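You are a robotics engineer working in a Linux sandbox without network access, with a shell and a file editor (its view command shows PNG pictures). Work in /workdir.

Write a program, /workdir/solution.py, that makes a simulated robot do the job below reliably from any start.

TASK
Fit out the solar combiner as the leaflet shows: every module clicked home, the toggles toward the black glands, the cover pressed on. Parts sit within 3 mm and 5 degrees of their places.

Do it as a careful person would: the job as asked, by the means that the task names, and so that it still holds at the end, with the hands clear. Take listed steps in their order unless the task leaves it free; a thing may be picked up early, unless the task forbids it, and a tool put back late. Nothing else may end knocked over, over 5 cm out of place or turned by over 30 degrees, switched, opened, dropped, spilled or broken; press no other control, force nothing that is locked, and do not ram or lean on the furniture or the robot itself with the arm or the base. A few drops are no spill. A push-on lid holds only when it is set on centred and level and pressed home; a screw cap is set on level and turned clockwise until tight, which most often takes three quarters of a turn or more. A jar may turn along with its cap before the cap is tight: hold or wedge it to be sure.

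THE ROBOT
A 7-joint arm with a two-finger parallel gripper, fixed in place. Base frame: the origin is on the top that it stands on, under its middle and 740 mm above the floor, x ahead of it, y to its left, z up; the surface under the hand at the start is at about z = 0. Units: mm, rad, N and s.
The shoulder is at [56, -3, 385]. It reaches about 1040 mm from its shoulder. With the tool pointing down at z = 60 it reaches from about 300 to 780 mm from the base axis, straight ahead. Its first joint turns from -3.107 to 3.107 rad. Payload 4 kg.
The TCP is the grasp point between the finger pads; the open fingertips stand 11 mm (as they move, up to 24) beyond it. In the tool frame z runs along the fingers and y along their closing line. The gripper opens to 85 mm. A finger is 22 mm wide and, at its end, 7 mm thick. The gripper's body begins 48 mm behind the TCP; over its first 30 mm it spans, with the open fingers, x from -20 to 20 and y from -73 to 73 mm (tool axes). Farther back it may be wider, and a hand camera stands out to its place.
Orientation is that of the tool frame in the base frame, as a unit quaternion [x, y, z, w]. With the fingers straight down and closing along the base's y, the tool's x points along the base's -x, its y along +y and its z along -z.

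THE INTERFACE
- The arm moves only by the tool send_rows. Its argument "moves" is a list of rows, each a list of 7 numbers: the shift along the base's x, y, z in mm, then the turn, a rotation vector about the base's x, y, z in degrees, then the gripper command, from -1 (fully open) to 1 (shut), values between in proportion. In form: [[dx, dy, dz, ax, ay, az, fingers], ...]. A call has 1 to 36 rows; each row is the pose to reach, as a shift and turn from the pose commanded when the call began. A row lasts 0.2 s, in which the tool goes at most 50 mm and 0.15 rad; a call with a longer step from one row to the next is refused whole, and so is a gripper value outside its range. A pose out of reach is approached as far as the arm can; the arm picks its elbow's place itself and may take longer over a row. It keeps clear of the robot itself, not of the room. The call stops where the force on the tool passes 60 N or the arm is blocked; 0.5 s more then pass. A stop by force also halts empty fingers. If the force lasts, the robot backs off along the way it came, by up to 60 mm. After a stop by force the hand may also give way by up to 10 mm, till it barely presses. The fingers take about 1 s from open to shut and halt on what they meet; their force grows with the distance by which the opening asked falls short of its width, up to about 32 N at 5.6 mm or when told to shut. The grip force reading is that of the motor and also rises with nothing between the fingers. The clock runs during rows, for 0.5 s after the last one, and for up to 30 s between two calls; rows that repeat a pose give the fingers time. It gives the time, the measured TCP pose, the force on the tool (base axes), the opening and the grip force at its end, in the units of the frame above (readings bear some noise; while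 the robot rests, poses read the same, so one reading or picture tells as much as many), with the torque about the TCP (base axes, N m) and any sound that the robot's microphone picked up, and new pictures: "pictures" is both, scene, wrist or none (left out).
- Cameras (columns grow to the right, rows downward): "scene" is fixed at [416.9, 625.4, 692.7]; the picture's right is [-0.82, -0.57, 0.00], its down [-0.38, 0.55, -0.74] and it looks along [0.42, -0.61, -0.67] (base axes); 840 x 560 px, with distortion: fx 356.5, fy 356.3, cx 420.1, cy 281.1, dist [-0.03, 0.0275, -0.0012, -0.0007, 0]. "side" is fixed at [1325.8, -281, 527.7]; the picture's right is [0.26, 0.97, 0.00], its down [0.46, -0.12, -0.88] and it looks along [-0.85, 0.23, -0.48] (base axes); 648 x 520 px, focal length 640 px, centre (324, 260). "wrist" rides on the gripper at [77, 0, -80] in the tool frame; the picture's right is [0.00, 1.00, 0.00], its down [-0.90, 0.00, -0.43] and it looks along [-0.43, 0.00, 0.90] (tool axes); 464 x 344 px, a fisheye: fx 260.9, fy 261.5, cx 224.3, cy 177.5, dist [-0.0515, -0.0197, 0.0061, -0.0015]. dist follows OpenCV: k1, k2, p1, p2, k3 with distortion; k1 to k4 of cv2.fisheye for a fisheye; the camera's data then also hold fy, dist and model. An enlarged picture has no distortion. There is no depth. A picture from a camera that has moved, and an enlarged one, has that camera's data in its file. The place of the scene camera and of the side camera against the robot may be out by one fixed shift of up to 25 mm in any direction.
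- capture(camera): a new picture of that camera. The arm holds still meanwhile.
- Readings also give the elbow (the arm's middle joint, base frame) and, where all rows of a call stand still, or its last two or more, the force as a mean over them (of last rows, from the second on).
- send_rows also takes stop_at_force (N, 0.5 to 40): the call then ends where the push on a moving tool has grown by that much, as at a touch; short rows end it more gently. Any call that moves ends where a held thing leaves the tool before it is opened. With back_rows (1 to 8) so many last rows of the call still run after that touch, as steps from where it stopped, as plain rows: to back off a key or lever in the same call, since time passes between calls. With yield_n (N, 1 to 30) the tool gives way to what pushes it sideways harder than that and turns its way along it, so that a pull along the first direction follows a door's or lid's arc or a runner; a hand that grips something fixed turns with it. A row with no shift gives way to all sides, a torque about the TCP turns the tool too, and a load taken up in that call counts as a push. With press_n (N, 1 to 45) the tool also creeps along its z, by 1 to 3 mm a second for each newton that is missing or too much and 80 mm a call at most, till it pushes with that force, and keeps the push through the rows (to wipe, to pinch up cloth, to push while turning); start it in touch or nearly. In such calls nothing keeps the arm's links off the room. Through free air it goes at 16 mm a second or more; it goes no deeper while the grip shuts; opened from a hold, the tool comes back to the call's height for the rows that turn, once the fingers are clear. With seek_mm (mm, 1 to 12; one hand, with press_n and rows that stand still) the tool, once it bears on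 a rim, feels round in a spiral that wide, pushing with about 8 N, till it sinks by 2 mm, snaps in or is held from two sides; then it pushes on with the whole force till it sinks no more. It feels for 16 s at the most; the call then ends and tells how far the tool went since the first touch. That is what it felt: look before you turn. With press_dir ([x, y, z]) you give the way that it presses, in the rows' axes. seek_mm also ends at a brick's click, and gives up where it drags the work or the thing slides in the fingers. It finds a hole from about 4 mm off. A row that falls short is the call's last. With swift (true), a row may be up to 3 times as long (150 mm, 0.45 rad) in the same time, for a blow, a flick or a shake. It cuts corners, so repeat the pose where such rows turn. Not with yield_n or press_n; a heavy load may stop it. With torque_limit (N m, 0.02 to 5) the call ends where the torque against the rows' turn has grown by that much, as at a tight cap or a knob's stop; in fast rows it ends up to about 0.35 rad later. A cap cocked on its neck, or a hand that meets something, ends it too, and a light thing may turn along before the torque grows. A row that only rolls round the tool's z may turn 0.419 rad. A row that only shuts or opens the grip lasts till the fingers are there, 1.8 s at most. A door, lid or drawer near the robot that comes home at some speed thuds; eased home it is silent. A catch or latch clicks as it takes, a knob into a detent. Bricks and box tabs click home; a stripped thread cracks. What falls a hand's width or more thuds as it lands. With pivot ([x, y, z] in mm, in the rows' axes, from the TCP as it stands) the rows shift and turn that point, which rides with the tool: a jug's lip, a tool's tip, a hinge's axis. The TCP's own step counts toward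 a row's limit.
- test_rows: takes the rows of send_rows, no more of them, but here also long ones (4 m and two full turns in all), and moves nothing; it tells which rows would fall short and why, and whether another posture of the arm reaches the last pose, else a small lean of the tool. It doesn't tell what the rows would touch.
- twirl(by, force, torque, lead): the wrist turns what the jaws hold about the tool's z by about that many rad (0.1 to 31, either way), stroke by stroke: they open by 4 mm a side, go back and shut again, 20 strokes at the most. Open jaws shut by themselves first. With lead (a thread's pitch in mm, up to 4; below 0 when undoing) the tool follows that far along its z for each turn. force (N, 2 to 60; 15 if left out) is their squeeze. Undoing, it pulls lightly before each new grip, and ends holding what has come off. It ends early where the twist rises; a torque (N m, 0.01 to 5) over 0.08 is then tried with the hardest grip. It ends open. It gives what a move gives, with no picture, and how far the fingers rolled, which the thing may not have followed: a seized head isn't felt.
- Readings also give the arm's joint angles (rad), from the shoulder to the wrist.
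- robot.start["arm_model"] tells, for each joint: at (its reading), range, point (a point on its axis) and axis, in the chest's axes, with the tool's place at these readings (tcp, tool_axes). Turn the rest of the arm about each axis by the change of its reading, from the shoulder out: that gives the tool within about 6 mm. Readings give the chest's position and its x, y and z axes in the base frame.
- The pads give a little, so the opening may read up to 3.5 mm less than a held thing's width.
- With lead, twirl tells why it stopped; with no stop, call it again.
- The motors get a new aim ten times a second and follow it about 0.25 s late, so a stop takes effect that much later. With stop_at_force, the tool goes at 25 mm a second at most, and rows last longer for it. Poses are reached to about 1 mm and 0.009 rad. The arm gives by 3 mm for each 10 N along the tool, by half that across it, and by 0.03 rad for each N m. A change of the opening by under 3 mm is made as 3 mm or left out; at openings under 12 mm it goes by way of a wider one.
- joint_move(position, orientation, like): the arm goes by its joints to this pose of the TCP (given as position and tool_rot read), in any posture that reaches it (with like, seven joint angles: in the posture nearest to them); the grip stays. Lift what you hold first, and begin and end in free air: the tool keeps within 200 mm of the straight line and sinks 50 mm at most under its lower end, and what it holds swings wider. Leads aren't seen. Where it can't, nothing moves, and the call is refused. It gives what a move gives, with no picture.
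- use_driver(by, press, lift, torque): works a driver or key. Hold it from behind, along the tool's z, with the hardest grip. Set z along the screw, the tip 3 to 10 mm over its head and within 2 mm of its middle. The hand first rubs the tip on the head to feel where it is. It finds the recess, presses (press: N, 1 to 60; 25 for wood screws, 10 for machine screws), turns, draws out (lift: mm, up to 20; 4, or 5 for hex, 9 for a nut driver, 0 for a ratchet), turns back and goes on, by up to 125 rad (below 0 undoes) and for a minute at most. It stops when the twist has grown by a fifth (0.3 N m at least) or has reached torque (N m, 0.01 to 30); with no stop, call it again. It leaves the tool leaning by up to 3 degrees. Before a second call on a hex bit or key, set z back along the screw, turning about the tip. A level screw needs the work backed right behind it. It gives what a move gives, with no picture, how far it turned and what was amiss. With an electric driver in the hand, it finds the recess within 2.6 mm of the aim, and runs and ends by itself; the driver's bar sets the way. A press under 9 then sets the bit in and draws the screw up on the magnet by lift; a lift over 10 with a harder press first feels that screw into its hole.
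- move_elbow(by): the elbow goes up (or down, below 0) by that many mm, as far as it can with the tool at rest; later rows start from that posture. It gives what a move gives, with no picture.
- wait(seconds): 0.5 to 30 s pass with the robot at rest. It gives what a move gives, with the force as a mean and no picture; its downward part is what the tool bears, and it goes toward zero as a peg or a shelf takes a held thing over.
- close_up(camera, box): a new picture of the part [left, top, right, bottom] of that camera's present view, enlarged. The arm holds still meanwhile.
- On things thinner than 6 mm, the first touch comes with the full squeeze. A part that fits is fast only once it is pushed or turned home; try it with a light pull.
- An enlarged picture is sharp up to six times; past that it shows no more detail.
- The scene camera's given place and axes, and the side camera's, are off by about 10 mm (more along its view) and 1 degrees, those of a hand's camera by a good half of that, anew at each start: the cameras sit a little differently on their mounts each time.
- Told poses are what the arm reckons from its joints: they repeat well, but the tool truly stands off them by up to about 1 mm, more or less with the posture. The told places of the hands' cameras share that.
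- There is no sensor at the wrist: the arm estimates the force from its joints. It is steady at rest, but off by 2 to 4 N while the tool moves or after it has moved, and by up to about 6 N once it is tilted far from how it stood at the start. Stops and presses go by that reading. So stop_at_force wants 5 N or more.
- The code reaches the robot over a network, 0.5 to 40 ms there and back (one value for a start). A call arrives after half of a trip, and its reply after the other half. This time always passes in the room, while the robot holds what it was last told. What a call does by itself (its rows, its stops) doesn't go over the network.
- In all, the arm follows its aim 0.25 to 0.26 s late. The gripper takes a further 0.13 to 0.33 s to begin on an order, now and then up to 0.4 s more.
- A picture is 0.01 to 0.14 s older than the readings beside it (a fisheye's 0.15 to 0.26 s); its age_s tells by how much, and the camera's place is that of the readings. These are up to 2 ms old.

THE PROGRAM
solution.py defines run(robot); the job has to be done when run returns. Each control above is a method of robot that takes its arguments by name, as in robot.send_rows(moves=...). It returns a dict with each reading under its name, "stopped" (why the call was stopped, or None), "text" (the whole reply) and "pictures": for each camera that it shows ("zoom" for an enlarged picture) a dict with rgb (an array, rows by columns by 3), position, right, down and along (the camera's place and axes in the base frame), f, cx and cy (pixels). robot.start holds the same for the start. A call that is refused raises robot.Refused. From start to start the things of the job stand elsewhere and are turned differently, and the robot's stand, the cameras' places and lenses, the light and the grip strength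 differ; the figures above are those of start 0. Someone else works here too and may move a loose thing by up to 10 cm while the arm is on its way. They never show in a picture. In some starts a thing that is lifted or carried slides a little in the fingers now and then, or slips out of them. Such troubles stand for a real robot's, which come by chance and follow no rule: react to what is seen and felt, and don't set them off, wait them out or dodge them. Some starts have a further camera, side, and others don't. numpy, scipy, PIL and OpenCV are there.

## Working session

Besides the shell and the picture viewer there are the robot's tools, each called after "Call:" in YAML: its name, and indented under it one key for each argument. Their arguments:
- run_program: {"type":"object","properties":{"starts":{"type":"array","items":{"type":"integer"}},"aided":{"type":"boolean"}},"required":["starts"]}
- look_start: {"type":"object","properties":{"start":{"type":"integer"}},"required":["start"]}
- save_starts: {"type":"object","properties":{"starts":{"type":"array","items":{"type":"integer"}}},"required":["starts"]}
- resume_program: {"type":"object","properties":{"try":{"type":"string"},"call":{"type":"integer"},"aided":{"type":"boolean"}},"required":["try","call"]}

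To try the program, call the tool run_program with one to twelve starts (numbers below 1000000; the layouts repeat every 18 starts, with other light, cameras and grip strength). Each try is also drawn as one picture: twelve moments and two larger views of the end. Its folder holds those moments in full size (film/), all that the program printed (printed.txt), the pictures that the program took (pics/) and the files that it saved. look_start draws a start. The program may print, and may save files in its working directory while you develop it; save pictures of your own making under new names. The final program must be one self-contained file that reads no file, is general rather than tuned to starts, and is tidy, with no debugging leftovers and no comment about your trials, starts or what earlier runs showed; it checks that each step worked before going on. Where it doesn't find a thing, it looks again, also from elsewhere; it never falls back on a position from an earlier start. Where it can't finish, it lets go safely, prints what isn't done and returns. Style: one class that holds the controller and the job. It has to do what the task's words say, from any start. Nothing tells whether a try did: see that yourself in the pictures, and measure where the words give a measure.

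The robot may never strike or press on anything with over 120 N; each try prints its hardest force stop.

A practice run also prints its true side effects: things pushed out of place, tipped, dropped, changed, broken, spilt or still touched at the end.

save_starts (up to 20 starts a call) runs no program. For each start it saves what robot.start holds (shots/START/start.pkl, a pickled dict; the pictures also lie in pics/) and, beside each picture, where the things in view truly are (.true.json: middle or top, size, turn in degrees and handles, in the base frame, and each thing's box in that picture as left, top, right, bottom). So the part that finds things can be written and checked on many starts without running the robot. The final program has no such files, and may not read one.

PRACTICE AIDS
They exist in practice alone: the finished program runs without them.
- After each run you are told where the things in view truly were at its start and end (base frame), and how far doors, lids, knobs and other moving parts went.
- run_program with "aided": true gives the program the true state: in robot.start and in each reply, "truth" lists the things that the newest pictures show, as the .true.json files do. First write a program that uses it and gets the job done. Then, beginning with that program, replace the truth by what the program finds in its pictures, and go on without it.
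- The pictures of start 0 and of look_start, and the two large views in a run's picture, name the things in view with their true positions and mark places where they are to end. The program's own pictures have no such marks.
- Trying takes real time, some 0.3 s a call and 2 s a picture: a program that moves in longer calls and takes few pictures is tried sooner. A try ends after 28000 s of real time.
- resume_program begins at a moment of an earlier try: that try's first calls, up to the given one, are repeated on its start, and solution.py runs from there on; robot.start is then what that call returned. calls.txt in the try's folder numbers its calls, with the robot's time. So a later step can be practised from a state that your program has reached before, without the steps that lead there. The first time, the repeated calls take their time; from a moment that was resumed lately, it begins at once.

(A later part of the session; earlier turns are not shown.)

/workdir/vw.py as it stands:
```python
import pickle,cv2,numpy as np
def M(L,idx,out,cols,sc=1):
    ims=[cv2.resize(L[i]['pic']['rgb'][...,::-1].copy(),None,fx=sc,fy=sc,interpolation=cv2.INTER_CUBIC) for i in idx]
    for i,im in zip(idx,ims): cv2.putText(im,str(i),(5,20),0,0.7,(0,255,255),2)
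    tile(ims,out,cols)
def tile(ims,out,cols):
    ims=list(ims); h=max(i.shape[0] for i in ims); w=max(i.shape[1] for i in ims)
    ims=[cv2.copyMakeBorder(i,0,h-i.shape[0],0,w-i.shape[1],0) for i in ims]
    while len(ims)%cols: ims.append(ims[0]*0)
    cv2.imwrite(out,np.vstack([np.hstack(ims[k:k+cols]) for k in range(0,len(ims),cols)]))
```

```bash
cd /workdir && ls && cat ex.py && cat kin.py && cat meas.py
```

```text
__pycache__
ex.py
kin.py
m1.pkl
m1.py
m2.pkl
m2.py
m3.pkl
m3.py
meas.py
mont.py
pics
runs
shots
solution.py
start0
v
vw.py
import numpy as np, cv2, pickle
from scipy.spatial.transform import Rotation as Rot
def down(yaw_deg, tilt_deg=0):
    # camera side (tool x) points along yaw; tilt>0 raises the camera side
    a=np.radians(yaw_deg); x=np.array([np.cos(a),np.sin(a),0]); z=np.array([0,0,-1.]); y=np.cross(z,x)
    return np.c_[x,y,z]@Rot.from_rotvec([0,np.radians(-tilt_deg),0]).as_matrix()
class Ex:
    def __init__(s,robot):
        s.r=robot; s.last=robot.start; s.g=-1; s.sync(); s.log=[]
    def sync(s):
        s.p=np.array(s.last['position'],float); s.R=Rot.from_quat(s.last['tool_rot']).as_matrix()
    def go(s,p,R=None,g=None,step=40,hold=1,**kw):
        p=np.array(p,float); R=s.R if R is None else R
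        if g is not None: s.g=g
        d=p-s.p; w=Rot.from_matrix(R@s.R.T).as_rotvec()
        n=int(max(1,np.ceil(np.linalg.norm(d)/step),np.ceil(np.linalg.norm(w)/0.13)))
        rows=[[*(d*k/n),*np.degrees(w*k/n),s.g] for k in range(1,n+1)]
        rows+= [rows[-1]]*hold
        s.last=s.r.send_rows(moves=[[float(v) for v in r] for r in rows],**kw)
        s.p,s.R=p,R
        if s.last['stopped']: print('STOP',s.last['stopped']); s.sync()
        return s.last
    def shot(s,name,cam,box=None):
        r=s.r.capture(camera=cam) if box is None else s.r.close_up(camera=cam,box=[int(v) for v in box])
        p=r['pictures']['zoom' if box is not None else cam]
        s.log.append(dict(name=name,cam=cam,box=box,pic=p,p=np.array(s.last['position']),q=np.array(s.last['tool_rot']),j=s.last['joint angles'],opening=s.last['opening'],truth=r.get('truth'),keys=list(r)))
        return p
    def save(s,f): pickle.dump(s.log,open(f,'wb'))
def proj(p,X):
    d=np.array(X,float)-p['position']; return np.array([p['cx']+p['f']*d@p['right']/(d@p['along']),p['cy']+p['f']*d@p['down']/(d@p['along'])])
CAM=np.array([77,0,-80.]); AL=np.array([-0.43,0,0.903])
def wrap(a): return (a+np.pi)%(2*np.pi)-np.pi
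def j7(p,R):
    W=p-309.5*R[:,2]; phi=np.arctan2(W[1],W[0]-60); return wrap(np.arctan2(R[1,0],R[0,0])-phi)
def view_pose(T,yaw,tilt,dist,off=8):
    R=down(yaw,tilt); a=np.radians(25.4-off); d=R@np.array([-np.sin(a),0,np.cos(a)])
    return np.array(T,float)-d*dist-R@CAM,R
def travel(e,p,R):
    a,b=j7(e.p,e.R),j7(p,R)
    if abs(a-b)>2.0:
        pm=(e.p+p)/2; pm[2]=max(e.p[2],p[2]); phi=np.arctan2(pm[1],pm[0]-60)
        e.go(pm,down(np.degrees(phi+(a+b)/2)),hold=0)
    return e.go(p,R,hold=3)
def fish(w,X):
    d=np.atleast_2d(X)-w['position']; c=d@np.c_[w['right'],w['down'],w['along']]
    r=np.hypot(c[:,0],c[:,1]); th=np.arctan2(r,c[:,2]); k=w['dist']; td=th*(1+k[0]*th**2+k[1]*th**4+k[2]*th**6+k[3]*th**8)
    return np.c_[w['cx']+w['f']*td*c[:,0]/r,w['cy']+w['fy']*td*c[:,1]/r]
def zoom_at(e,name,T,rad):
    w=dict(e.r.start['pictures']['wrist']); R=e.R
    w['position']=e.p+R@CAM; w['right']=R[:,1]; w['along']=R@AL; w['down']=np.cross(w['along'],w['right'])
    c=fish(w,T)[0]; h=w['f']*rad/np.linalg.norm(T-w['position'])
    return e.shot(name,'wrist',[max(0,c[0]-h),max(0,c[1]-h),min(464,c[0]+h),min(344,c[1]+h)])
SH=np.array([60,0,384.8]); UP,FORE,HAND=420.8,314.3,309.5
def Rz(a): c,s=np.cos(a),np.sin(a); return np.array([[c,-s,0],[s,c,0],[0,0,1.]])
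def Ry(a): c,s=np.cos(a),np.sin(a); return np.array([[c,0,s],[0,1.,0],[-s,0,c]])
def ik(p,R,sw=0.):
    d=p-HAND*R[:,2]-SH; D=np.linalg.norm(d)
    if not 250<D<728: return None
    u=d/D; a=(UP**2-FORE**2+D*D)/(2*D); v=np.array([0,0,1.])-u*u[2]; v/=np.linalg.norm(v)
    E=a*u+np.sqrt(UP**2-a*a)*(v*np.cos(sw)+np.cross(u,v)*np.sin(sw))
    q1=np.arctan2(E[1],E[0]); q2=np.arccos(E[2]/UP); phi=np.arctan2(d[1],d[0])
    if abs(wrap(q1-phi))>np.pi/2: q1,q2=wrap(q1+np.pi),-q2
    A=Rz(q1)@Ry(q2); f=A.T@(d-E)/FORE
    q3=-np.arctan2(f[1],f[0]); q4=np.arccos(f[2]); M=(A@Rz(-q3)@Ry(q4)).T@R
    q=np.array([q1,q2,q3,q4,-np.arctan2(M[1,2],M[0,2]),np.arccos(M[2,2]),wrap(np.pi-np.arctan2(M[2,1],-M[2,0]))])
    if abs(q[6])>3.0 or q[5]>1.98 or q[5]<0.2 or abs(q[4])>2.5: return None
    return q
def jm(e,p,R):
    q=ik(p,R)
    if q is None: print('no ik',p); return None
    r=e.r.joint_move(position=[float(v) for v in p],orientation=[float(v) for v in Rot.from_matrix(R).as_quat()],like=[float(v) for v in q])
    t=r['time_s']
    e.last=e.r.wait(seconds=0.5); e.sync()
    print(np.round(p,1),r['position'],e.last['position'],np.round(q,2),e.last['joint angles'],t)
    return r
def cmd(w): return float(np.clip(1-2*w/85,-1,1))
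def tip(w): return 11+np.sqrt(57.5**2-(w/2-5.7)**2)-44
def show(tag,r):
    extra=[l for l in r['text'].split('\n') if l.split(':')[0] not in('time_s','position','tool_rot','ft_force','moment','opening','grasp_force','joint angles','elbow','chest position','chest axes',"joints allow a turn about the tool's z of")]
    print(tag,r['time_s'],r['position'],'F',r['ft_force'],'M',r['moment'],'op',r['opening'],r['grasp_force'],r['stopped'],extra)
def rel(e,d,w=(0,0,0),g=None,n=1,hold=1,tag='',**kw):
    if g is not None: e.g=g
    rows=[[float(v) for v in [*(np.array(d)*k/n),*(np.array(w)*k/n),e.g]] for k in range(1,n+1)]
    e.last=e.r.send_rows(moves=rows+[rows[-1]]*hold,**kw); e.sync(); show(tag,e.last); return e.last
def to(e,p,R,tag='',it=2,**kw):
    for k in range(it):
        d=p-e.p; w=np.degrees(Rot.from_matrix(R@e.R.T).as_rotvec())
        rel(e,d,w,n=int(max(1,np.ceil(np.linalg.norm(d)/20),np.ceil(np.linalg.norm(w)/6))),hold=2,tag=f'{tag} to {np.round(p,1)}',**kw)
def tr(e,name):
    r=e.r.capture(camera='scene'); print([(t['centre'],t['yaw'],t['tilt']) for t in r['truth'] if t['name']==name] if isinstance(r['truth'],list) else r['truth'])
import numpy as np
from scipy.spatial.transform import Rotation as Rot
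def rot(axis, a):
    x,y,z=axis; c,s=np.cos(a),np.sin(a); C=1-c
    return np.array([[c+x*x*C,x*y*C-z*s,x*z*C+y*s],[x*y*C+z*s,c+y*y*C,y*z*C-x*s],[x*z*C-y*s,y*z*C+x*s,c+z*z*C]])
class Arm:
    def __init__(s,start):
        m=start['arm_model']; C=np.array(start['chest axes']).T; c=np.array(start['chest position'])
        s.at=np.array(m['at']); s.rng=np.array(m['range'])
        s.pt=np.array(m['point'])@C.T+c; s.ax=np.array(m['axis'])@C.T; s.ax/=np.linalg.norm(s.ax,axis=1)[:,None]
        s.p0=C@m['tcp']+c; s.R0=Rot.from_matrix(C@np.array(m['tool_axes']).T).as_matrix()
    def fk(s,q):
        R=np.eye(3); t=np.zeros(3); P=[];A=[]
        for i in range(7):
            P.append(R@s.pt[i]+t); A.append(R@s.ax[i])
            Ri=rot(s.ax[i],q[i]-s.at[i]); t=t+R@(s.pt[i]-Ri@s.pt[i]); R=R@Ri
        return R@s.p0+t,R@s.R0,np.array(P),np.array(A)
if __name__=='__main__':
    import pickle
    np.set_printoptions(precision=3,suppress=True)
    for k in [0,3,14]:
        a=Arm(pickle.load(open(f'shots/{k}/start.pkl','rb')))
        print(k); [print(x) for x in a.fk(np.zeros(7))]
    L=pickle.load(open('runs/005_start14/log.pkl','rb'))
    print(np.array([np.r_[a.fk(l['j'])[0]-l['p'],np.degrees(Rot.from_matrix(a.fk(l['j'])[1]@Rot.from_quat(l['q']).as_matrix().T).as_rotvec())] for l in L[::4]]))
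import pickle,numpy as np,cv2
from scipy.spatial.transform import Rotation as Rot
from scipy.optimize import least_squares
from vw import tile
np.set_printoptions(precision=2,suppress=True,linewidth=150)
def inside(P,B): return ((P[:,None]>B[None,:,0])&(P[:,None]<B[None,:,1])).all(2)
def pieces(B,step,skip=()):
    out=[]
    for b,(lo,hi) in enumerate(B):
        if b in skip: continue
        for a in range(3):
            L=hi[a]-lo[a]
            if L<3: continue
            n=int(np.ceil(L/step)); u,v=(a+1)%3,(a+2)%3
            for su in(0,1):
                for sv in(0,1):
                    for k in range(n):
                        w=np.zeros(3); w[a]=(k+.5)/n; w[u]=su; w[v]=sv; P=lo+w*(hi-lo)
                        n1=np.eye(3)[u]*(2*su-1); n2=np.eye(3)[v]*(2*sv-1)
                        occ=inside(np.array([P+.04*(n1+n2),P+.04*(n1-n2),P+.04*(n2-n1)]),B).any(1)
                        if occ.sum()==0: out.append((b,w,np.eye(3)[a],L/n/2,n1,n2,1))
                        elif occ[0] and occ.sum()==2: out.append((b,w,np.eye(3)[a],L/n/2,n1,n2,0))
    return [np.array(x) for x in zip(*out)]
def hidden(P,C,B):
    d=C-P; d=np.where(abs(d)<1e-9,1e-9,d)
    t0=(B[None,:,0]+.02-P[:,None])/d[:,None]; t1=(B[None,:,1]-.02-P[:,None])/d[:,None]
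    a=np.minimum(t0,t1).max(2); b=np.maximum(t0,t1).min(2)
    return ((a<b)&(b>1e-4)&(a<1)).any(1)
def cam(p,he):
    R=np.c_[p['right'],p['down'],p['along']]; R=Rot.from_matrix(R).as_matrix()
    return p['position']+R@he[:3],R@Rot.from_rotvec(he[3:]/100).as_matrix()
def proj(p,C,R,X):
    c=(X-C)@R; return np.c_[p['cx']+p['f']*c[:,0]/c[:,2],p['cy']+p['f']*c[:,1]/c[:,2]]
def search(img,u,t,half,S):
    n=np.c_[-t[:,1],t[:,0]]; s=np.arange(-S-1.5,S+1.6,.5); k=np.linspace(-.7,.7,7)
    G=u[:,None,None]+n[:,None,None]*s[None,:,None,None]+t[:,None,None]*(half[:,None]*k)[:,None,:,None]
    G=G.reshape(len(u),-1,2).astype(np.float32)
    I=cv2.remap(img,G[...,0],G[...,1],cv2.INTER_LINEAR,borderMode=cv2.BORDER_REPLICATE).reshape(len(u),len(s),len(k),3).mean(2)
    g=np.linalg.norm(I[:,2:]-I[:,:-2],axis=2); s=s[1:-1]
    pk=(g[:,1:-1]>=g[:,2:])&(g[:,1:-1]>g[:,:-2])
    sc=np.sqrt(g[:,1:-1])*pk*np.exp(-.5*(s[1:-1]/(S*.7))**2); i=sc.argmax(1)+1; r=np.arange(len(u))
    a,b,c=g[r,i-1],g[r,i],g[r,i+1]; off=s[i]+.25*(a-c)/np.minimum(a-2*b+c,-1e-6)
    return u+n*off[:,None],n,b*(sc.max(1)>0)
def fit(L,idx,model,par,free,pose,he,fithe,ranges,step=8,skip=(),bev=0.,out=None,thr=4,glass=0,zfree=True,show=None,pv=0.0):
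    names=list(free); par=dict(par); pose=np.array(pose,float); he=np.array(he,float)
    def T(pose): return pose[:3],Rot.from_rotvec([0,0,np.radians(pose[3])]).as_matrix()
    dv=np.zeros((len(idx),3))
    for S in ranges:
        B=model(par); bi,w,D,half,n1,n2,cvx=pieces(B,step,skip); obs=[]; ims=[]
        def pts(par): B=model(par); return B[bi,0]+w*(B[bi,1]-B[bi,0])
        P=pts(par); o,Q=T(pose)
        for k,i in enumerate(idx):
            p=L[i]['pic']; C,R=cam(p,he); C=C+dv[k]; Cl=(C-o)@Q
            img=cv2.GaussianBlur(p['rgb'].astype(np.float32),(0,0),.7)
            u=proj(p,C,R,P@Q.T+o); u2=proj(p,C,R,(P+D*half[:,None])@Q.T+o)-u; h=np.linalg.norm(u2,axis=1)
            ok=~hidden(P,Cl,B[glass:])&(u>8).all(1)&(u<456).all(1)&(h>2)
            m=np.cross(D,P-Cl); m/=np.linalg.norm(m,axis=1)[:,None]
            a,b=(m*n1).sum(1),(m*n2).sum(1); sil=a*b>0
            sh=np.where(sil[:,None],-(n1+n2)+m*np.sign(a+b)[:,None],-.29*(n1+n2))*cvx[:,None]
            mm=p['f']/np.linalg.norm(Cl)
            q,n,g=search(img,u[ok],(u2/h[:,None])[ok],h[ok],max(1.5,S*mm)); good=g>thr; j=np.flatnonzero(ok)[good]
            obs.append((p,j,q[good],n[good],np.minimum(g[good]/15,1)**.5/mm,sh[j]))
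            im=cv2.resize(p['rgb'][...,::-1],None,fx=2,fy=2,interpolation=cv2.INTER_CUBIC)
            for a,b in zip(u[ok],u2[ok]): cv2.line(im,tuple(((a-b*.5+.25)*32).astype(int)),tuple(((a+b*.5+.25)*32).astype(int)),(0,0,255),1,cv2.LINE_AA,4)
            ims.append(im)
        def unpack(x):
            q=dict(par); q.update(zip(names,x[10:10+len(names)])); return x[:4],x[4:10],q,x[10+len(names):].reshape(-1,3)
        x0=np.r_[pose,he,[par[k] for k in names],dv.ravel()]
        def res(x):
            ps,h,q,dv=unpack(x); o,Q=T(ps); P=pts(q); r=[]
            for k,(p,j,uq,n,wt,sh) in enumerate(obs):
                C,R=cam(p,h); r.append(((proj(p,C+dv[k],R,(P[j]+sh*q.get('bev',bev))@Q.T+o)-uq)*n).sum(1)*wt)
            return np.concatenate(r+[(h-he)*(.002 if fithe else 50),(x[10:10+len(names)]-x0[10:10+len(names)])*.05,dv.ravel()*(.15/pv if pv else 50),[(ps[2]-pose[2])*(0 if zfree else 50)]])
        s=least_squares(res,x0,loss='cauchy',f_scale=max(.12,S/4),max_nfev=25); pose,he,par,dv=unpack(s.x)
    print('pose',pose,'he',he,'med',np.median(abs(s.fun)).round(3)); print({k:round(float(par[k]),2) for k in names})
    if pv: print('dv',dv.T)
    if out: tile([ims[k] for k in (show or range(min(4,len(ims))))],out,2)
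    return pose,he,par
def bx(*a): return np.array(a,float).reshape(-1,3,2).transpose(0,2,1)
def boxmodel(p):
    g=lambda s:[p[k] for k in s.split()]
    X,Y,Xi,Yi,Xl,Yl,zf,zw,zl=g('X Y Xi Yi Xl Yl zf zw zl')
    b=[[-X,X,-Y,Y,0,zf],[-X,X,Yi,Y,zf,zw],[-X,X,-Y,-Yi,zf,zw],[Xi,X,-Yi,Yi,zf,zw],[-X,-Xi,-Yi,Yi,zf,zw],
       [-Xl,Xl,Yi,Yl,zw,zl],[-Xl,Xl,-Yl,-Yi,zw,zl],[Xi,Xl,-Yi,Yi,zw,zl],[-Xl,-Xi,-Yi,Yi,zw,zl],
       [p['s1'],p['r1'],p['ry']-p['rw'],p['ry']+p['rw'],zf,p['zr']],[p['s0'],p['s1'],p['ry']-p['sw'],p['ry']+p['sw'],zf,p['zs']],
       [p['l0'],p['l1'],p['ly0'],p['ly1'],zf,zf+.1]]
    for sy in(-1,1):
        y=sy*p['ty']; b+=[[X,p['tx'],y-p['tw'],y+p['tw'],0,p['tz']],[-p['tx'],-X,y-p['tw'],y+p['tw'],0,p['tz']]]
    for k in range(-2,3): b.append([k*33-9,k*33+9,-86,-Y,4,22])
    return bx(*b)
```

```bash
cd /workdir && cat solution.py && cat vw.py mont.py && cat runs/009_start14/printed.txt | head -120; cat shots/0/pics/000_scene.true.json | head -60
```

```text
import sys; sys.path.insert(0,'/workdir')
from ex import *
import ex
def run(robot):
    e=Ex(robot); O=np.array([480.07,345.23,0]); Q=Rz(np.radians(180.06)); sh=ex.show
    def quiet(on): ex.show=(lambda *a:None) if on else sh
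    c,yaw=(631,269),146; k=0
    P=Rz(np.radians(yaw)); R=down(yaw); G=np.array([3.5,0,47+tip(45)])
    p=np.r_[c,0]+P@G; quiet(1)
    jm(e,np.array([500,380,200.]),R)
    to(e,p+[0,0,45],R,it=1,g=cmd(62)); to(e,p,R)
    rel(e,[0,0,0],g=1,hold=0,tag='grip')
    rel(e,[0,0,60],n=3,tag='lift')
    R=down(180.06); t=O+Q@(G+[-67+18*k,0,7.2])
    to(e,e.p*[1,1,0]+[0,0,170],e.R,it=1)
    to(e,t*[1,1,0]+[0,0,170]+Q@[2,0,0],R,it=1); to(e,t+[0,0,12]+Q@[2,0,0],R); to(e,t+[0,0,8],R)
    quiet(0)
    rel(e,[0,0,-8],n=3,hold=2); rel(e,[0,0,-16],n=8,hold=2); rel(e,[0,0,16],n=3,hold=2)
    D=[]
    for d in [[0,0,-10,0,0,0],[6,0,0,0,0,0],[0,6,0,0,0,0],[0,0,0,1,0,0],[0,0,0,0,1,0],[0,0,0,0,0,1]]:
        d=np.array(d,float); o=[]
        for s in (1,-2,1):
            r=rel(e,d[:3]*s,d[3:]*s,n=3,hold=3,tag=str(d*s)); o.append(np.r_[r['mean force'],r['moment'],r['position'],r['joint angles']])
        D.append((d,o))
    rel(e,[0,0,0],g=cmd(60),hold=0,tag='open'); rel(e,[0,0,80],n=4,tag='away')
    # free-air repeatability and ways to settle
    quiet(1); rng=np.random.default_rng(0); base=e.p.copy()
    for mode in ('plain','slow','dither'):
        err=[]
        for j in range(12):
            d=rng.normal(size=3)*8*[1,1,.5]
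            if mode=='plain': rows=[[*d,0,0,0,e.g]]*3
            elif mode=='slow': rows=[[*(d*f),0,0,0,e.g] for f in (.4,.7,.85,.93,.97,1,1,1)]
            else: rows=[[*(d+a*np.array([1,-1,1.]),),0,0,0,e.g] for a in (0,2,-2,1.4,-1.4,.9,-.9,.5,-.5,0,0)]
            r=robot.send_rows(moves=[[float(v) for v in x] for x in rows]); base+=d; err.append(np.array(r['position'])-base)
        print(mode,np.round(np.mean(err,0),2),np.round(np.std(err,0),2))
    pickle.dump(D,open('stiff.pkl','wb'))
import pickle,cv2,numpy as np
def M(L,idx,out,cols,sc=1):
    ims=[cv2.resize(L[i]['pic']['rgb'][...,::-1].copy(),None,fx=sc,fy=sc,interpolation=cv2.INTER_CUBIC) for i in idx]
    for i,im in zip(idx,ims): cv2.putText(im,str(i),(5,20),0,0.7,(0,255,255),2)
    tile(ims,out,cols)
def tile(ims,out,cols):
    ims=list(ims); h=max(i.shape[0] for i in ims); w=max(i.shape[1] for i in ims)
    ims=[cv2.copyMakeBorder(i,0,h-i.shape[0],0,w-i.shape[1],0) for i in ims]
    while len(ims)%cols: ims.append(ims[0]*0)
    cv2.imwrite(out,np.vstack([np.hstack(ims[k:k+cols]) for k in range(0,len(ims),cols)]))
import sys, cv2, numpy as np
def mont(files, out, cols=2, scale=1.0):
    ims=[cv2.imread(f) for f in files]
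    h=max(i.shape[0] for i in ims); w=max(i.shape[1] for i in ims)
    rows=(len(ims)+cols-1)//cols
    M=np.zeros((rows*h,cols*w,3),np.uint8)
    for k,i in enumerate(ims):
        M[(k//cols)*h:(k//cols)*h+i.shape[0],(k%cols)*w:(k%cols)*w+i.shape[1]]=i
    if scale!=1: M=cv2.resize(M,None,fx=scale,fy=scale,interpolation=cv2.INTER_AREA if scale<1 else cv2.INTER_CUBIC)
    cv2.imwrite(out,M)
if __name__=='__main__':
    mont(sys.argv[4:],sys.argv[1],int(sys.argv[2]),float(sys.argv[3]))
[500. 380. 200.] [500.3, 380.0, 199.8] [499.9, 380.2, 200.1] [ 0.71  0.83  0.    1.27 -0.    1.04  1.84] [0.714, 0.827, 0.005, 1.276, -0.003, 1.035, 1.838] 3.0
 23.1 [543.4, 344.8, 77.3] F [0.2, -1.2, 1.7] M [-0.37, 0.06, 0.18] op 45.3 29.9 None ['mean force: [-0.37, -1.1, 1.41]']
 25.6 [543.6, 344.9, 76.1] F [-10.5, -8.5, 29.1] M [-0.6, 0.09, 0.24] op 44.7 30.8 None ['mean force: [-10.33, -8.45, 28.94]', 'heard: snap']
 27.1 [543.3, 345.0, 76.1] F [-0.4, -1.9, 1.7] M [-0.39, -0.22, 0.18] op 44.7 30.7 None ['mean force: [-0.01, -1.81, 1.79]']
[  0.   0. -10.   0.   0.   0.] 28.8 [543.4, 345.0, 76.1] F [-6.6, -6.7, 19.0] M [-0.48, 0.0, 0.2] op 44.7 30.3 None ['mean force: [-6.62, -6.6, 18.67]']
[-0. -0. 20. -0. -0. -0.] 30.5 [543.4, 344.9, 76.1] F [5.7, 2.7, -16.2] M [-0.31, -0.28, 0.19] op 44.7 30.3 None ['mean force: [5.73, 2.62, -16.0]']
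[  0.   0. -10.   0.   0.   0.] 32.2 [543.4, 345.0, 76.1] F [-0.8, -2.1, -1.0] M [-0.41, -0.12, 0.18] op 44.7 30.1 None ['mean force: [-0.76, -2.16, -1.2]']
[6. 0. 0. 0. 0. 0.] 33.9 [543.6, 345.0, 76.1] F [-9.7, -4.1, 2.1] M [-0.33, -0.19, 0.1] op 44.7 30.1 None ['mean force: [-9.77, -3.98, 2.18]']
[-12.  -0.  -0.  -0.  -0.  -0.] 35.6 [543.3, 344.9, 76.1] F [9.1, 1.0, -4.5] M [-0.4, 0.06, 0.25] op 44.7 30.4 None ['mean force: [9.16, 1.07, -4.44]']
[6. 0. 0. 0. 0. 0.] 37.4 [543.4, 344.9, 76.1] F [0.0, -2.0, 0.2] M [-0.35, -0.15, 0.17] op 44.7 29.8 None ['mean force: [-0.1, -2.06, -0.02]']
[0. 6. 0. 0. 0. 0.] 39.1 [543.4, 345.1, 76.1] F [-2.4, -10.2, 2.1] M [-0.09, -0.26, 0.36] op 44.7 30.0 None ['mean force: [-2.51, -10.43, 2.7]']
[ -0. -12.  -0.  -0.  -0.  -0.] 40.8 [543.4, 344.8, 76.1] F [3.2, 6.5, -1.9] M [-0.12, 0.01, 0.14] op 44.7 29.7 None ['mean force: [3.36, 7.66, -2.95]']
[0. 6. 0. 0. 0. 0.] 42.5 [543.4, 344.9, 76.1] F [-0.4, -2.4, 2.2] M [-0.13, -0.11, 0.23] op 44.7 30.0 None ['mean force: [0.56, -1.03, 1.56]']
[0. 0. 0. 1. 0. 0.] 44.2 [543.5, 344.8, 76.1] F [-0.3, -1.9, 1.7] M [-0.65, -0.02, 0.12] op 44.7 30.4 None ['mean force: [0.07, -1.73, 1.86]']
[-0. -0. -0. -2. -0. -0.] 46.0 [543.5, 344.9, 76.1] F [0.3, -1.7, 1.1] M [0.24, 0.2, 0.21] op 44.7 29.9 None ['mean force: [0.03, -2.11, 1.51]']
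[0. 0. 0. 1. 0. 0.] 47.7 [543.5, 344.9, 76.1] F [1.0, -0.5, 0.9] M [-0.13, 0.05, 0.19] op 44.7 30.4 None ['mean force: [0.87, -0.64, 1.05]']
[0. 0. 0. 0. 1. 0.] 49.4 [543.7, 344.8, 76.1] F [0.5, -0.7, 0.6] M [-0.33, -0.18, 0.16] op 44.7 30.4 None ['mean force: [0.39, -0.78, 0.35]']
[-0. -0. -0. -0. -2. -0.] 51.1 [543.3, 344.8, 76.0] F [-0.8, -1.6, -0.8] M [-0.32, 0.21, 0.17] op 44.7 30.9 None ['mean force: [-0.36, -1.37, -0.67]']
[0. 0. 0. 0. 1. 0.] 52.8 [543.4, 344.9, 76.1] F [-2.2, -2.5, -0.7] M [-0.2, -0.35, 0.17] op 44.7 30.2 None ['mean force: [-2.28, -2.54, -0.6]']
[0. 0. 0. 0. 0. 1.] 54.5 [543.5, 344.9, 76.1] F [-2.3, -2.2, -0.7] M [-0.2, -0.36, -0.33] op 44.7 30.5 None ['mean force: [-2.32, -2.04, -0.77]']
[-0. -0. -0. -0. -0. -2.] 56.2 [543.5, 344.9, 76.1] F [-1.1, -2.8, -1.0] M [-0.06, -0.13, 0.7] op 44.7 30.0 None ['mean force: [-1.31, -2.82, -0.72]']
[0. 0. 0. 0. 0. 1.] 57.9 [543.5, 344.9, 76.1] F [-1.3, -2.3, -0.6] M [-0.09, -0.13, 0.2] op 44.7 30.2 None ['mean force: [-1.51, -2.45, -0.74]']
open 59.1 [543.8, 345.7, 76.1] F [0.2, 0.8, 1.4] M [-0.12, -0.12, 0.14] op 60.3 0.0 None ['mean force: [-0.25, -0.03, 0.4]']
away 60.6 [543.4, 345.2, 156.4] F [0.6, 1.3, 0.0] M [-0.21, -0.08, 0.0] op 60.3 0.0 None []
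plain [-0.17  0.09 -0.39] [0.27 0.22 0.16]
slow [-0.17  0.12 -0.57] [0.2  0.29 0.31]
Traceback (most recent call last):
  File "solution.py", line 35, in run
    r=robot.send_rows(moves=[[float(v) for v in x] for x in rows]); base+=d; err.append(np.array(r['position'])-base)
                              ~~~~~^^^
TypeError: only length-1 arrays can be converted to Python scalars
{"time_s": 0.0, "things": [{"name": "string breaker", "centre": [694.0, -57.0, 36.0], "size": [18.0, 80.0, 71.0], "yaw": 139.0, "tilt": 0, "foot_top_z": [0.0, 71.0], "box": [462, 269, 492, 294]}, {"name": "string breaker", "centre": [767.0, -79.0, 36.0], "size": [18.0, 80.0, 71.0], "yaw": 155.0, "tilt": 0, "foot_top_z": [0.0, 71.0], "box": [445, 255, 472, 282]}, {"name": "string breaker", "centre": [683.0, -270.0, 36.0], "size": [18.0, 80.0, 71.0], "yaw": 119.0, "tilt": 0, "foot_top_z": [0.0, 71.0], "box": [499, 234, 527, 255]}, {"name": "string breaker", "centre": [841.0, -169.0, 36.0], "size": [18.0, 80.0, 71.0], "yaw": 112.0, "tilt": 0, "foot_top_z": [0.0, 71.0], "box": [439, 231, 466, 255]}, {"name": "main isolator", "centre": [723.0, -346.0, 18.0], "size": [36.0, 80.0, 71.0], "yaw": -42.0, "tilt": 90, "foot_top_z": [0.0, 36.0], "box": [498, 223, 527, 241]}, {"name": "surge base", "centre": [574.0, -226.0, 18.0], "size": [36.0, 80.0, 44.0], "yaw": 77.0, "tilt": 90, "foot_top_z": [0.0, 36.0], "box": [523, 255, 558, 283]}, {"name": "surge cartridge", "centre": [443.0, -109.0, 9.0], "size": [18.0, 45.0, 42.0], "yaw": -140.0, "tilt": 90, "foot_top_z": [0.0, 18.0], "box": [560, 305, 584, 323]}, {"name": "surge cartridge", "centre": [357.0, 91.0, 9.0], "size": [18.0, 45.0, 42.0], "yaw": -54.0, "tilt": 90, "foot_top_z": [0.0, 18.0], "box": [567, 376, 597, 397]}, {"name": "end stop", "centre": [297.0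, 149.0, 5.0], "size": [9.0, 45.0, 33.0], "yaw": -161.0, "tilt": 90, "foot_top_z": [0.0, 9.0], "box": [593, 410, 613, 437]}, {"name": "clear cover", "centre": [496.0, 224.0, 39.0], "size": [196.0, 136.0, 77.0], "yaw": -110.0, "tilt": 0, "foot_top_z": [0.0, 77.0], "box": [439, 342, 558, 454]}, {"name": "leaflet", "centre": [315.0, -278.0, 133.0], "size": [420.0, 193.0, 265.0], "yaw": 127.0, "tilt": 0, "foot_top_z": [0.0, 265.0], "box": [575, 173, 782, 363]}]}
```

View /workdir/start0/pics/000_scene.png

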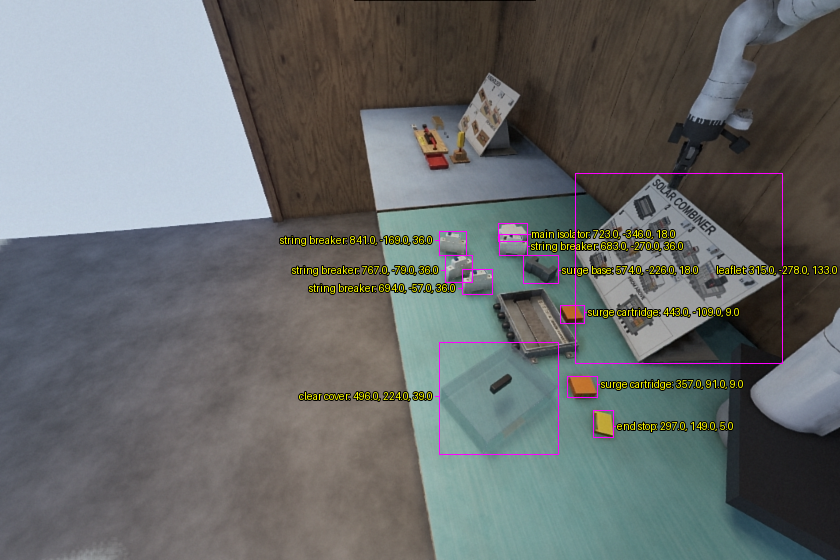

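```bash
cd /workdir && python3 mont.py v/a.png 3 0.75 $(for i in 1 2 3 4 5 6 7 8 9; do echo shots/$i/pics/000_scene.png; done) && python3 mont.py v/b.png 3 0.75 $(for i in 10 11 12 13 14 15 16 17; do echo shots/$i/pics/000_scene.png; done); ls v | head -80
```

```text
a.png
b.png
m1.png
m2.png
m3.png
t.png
```

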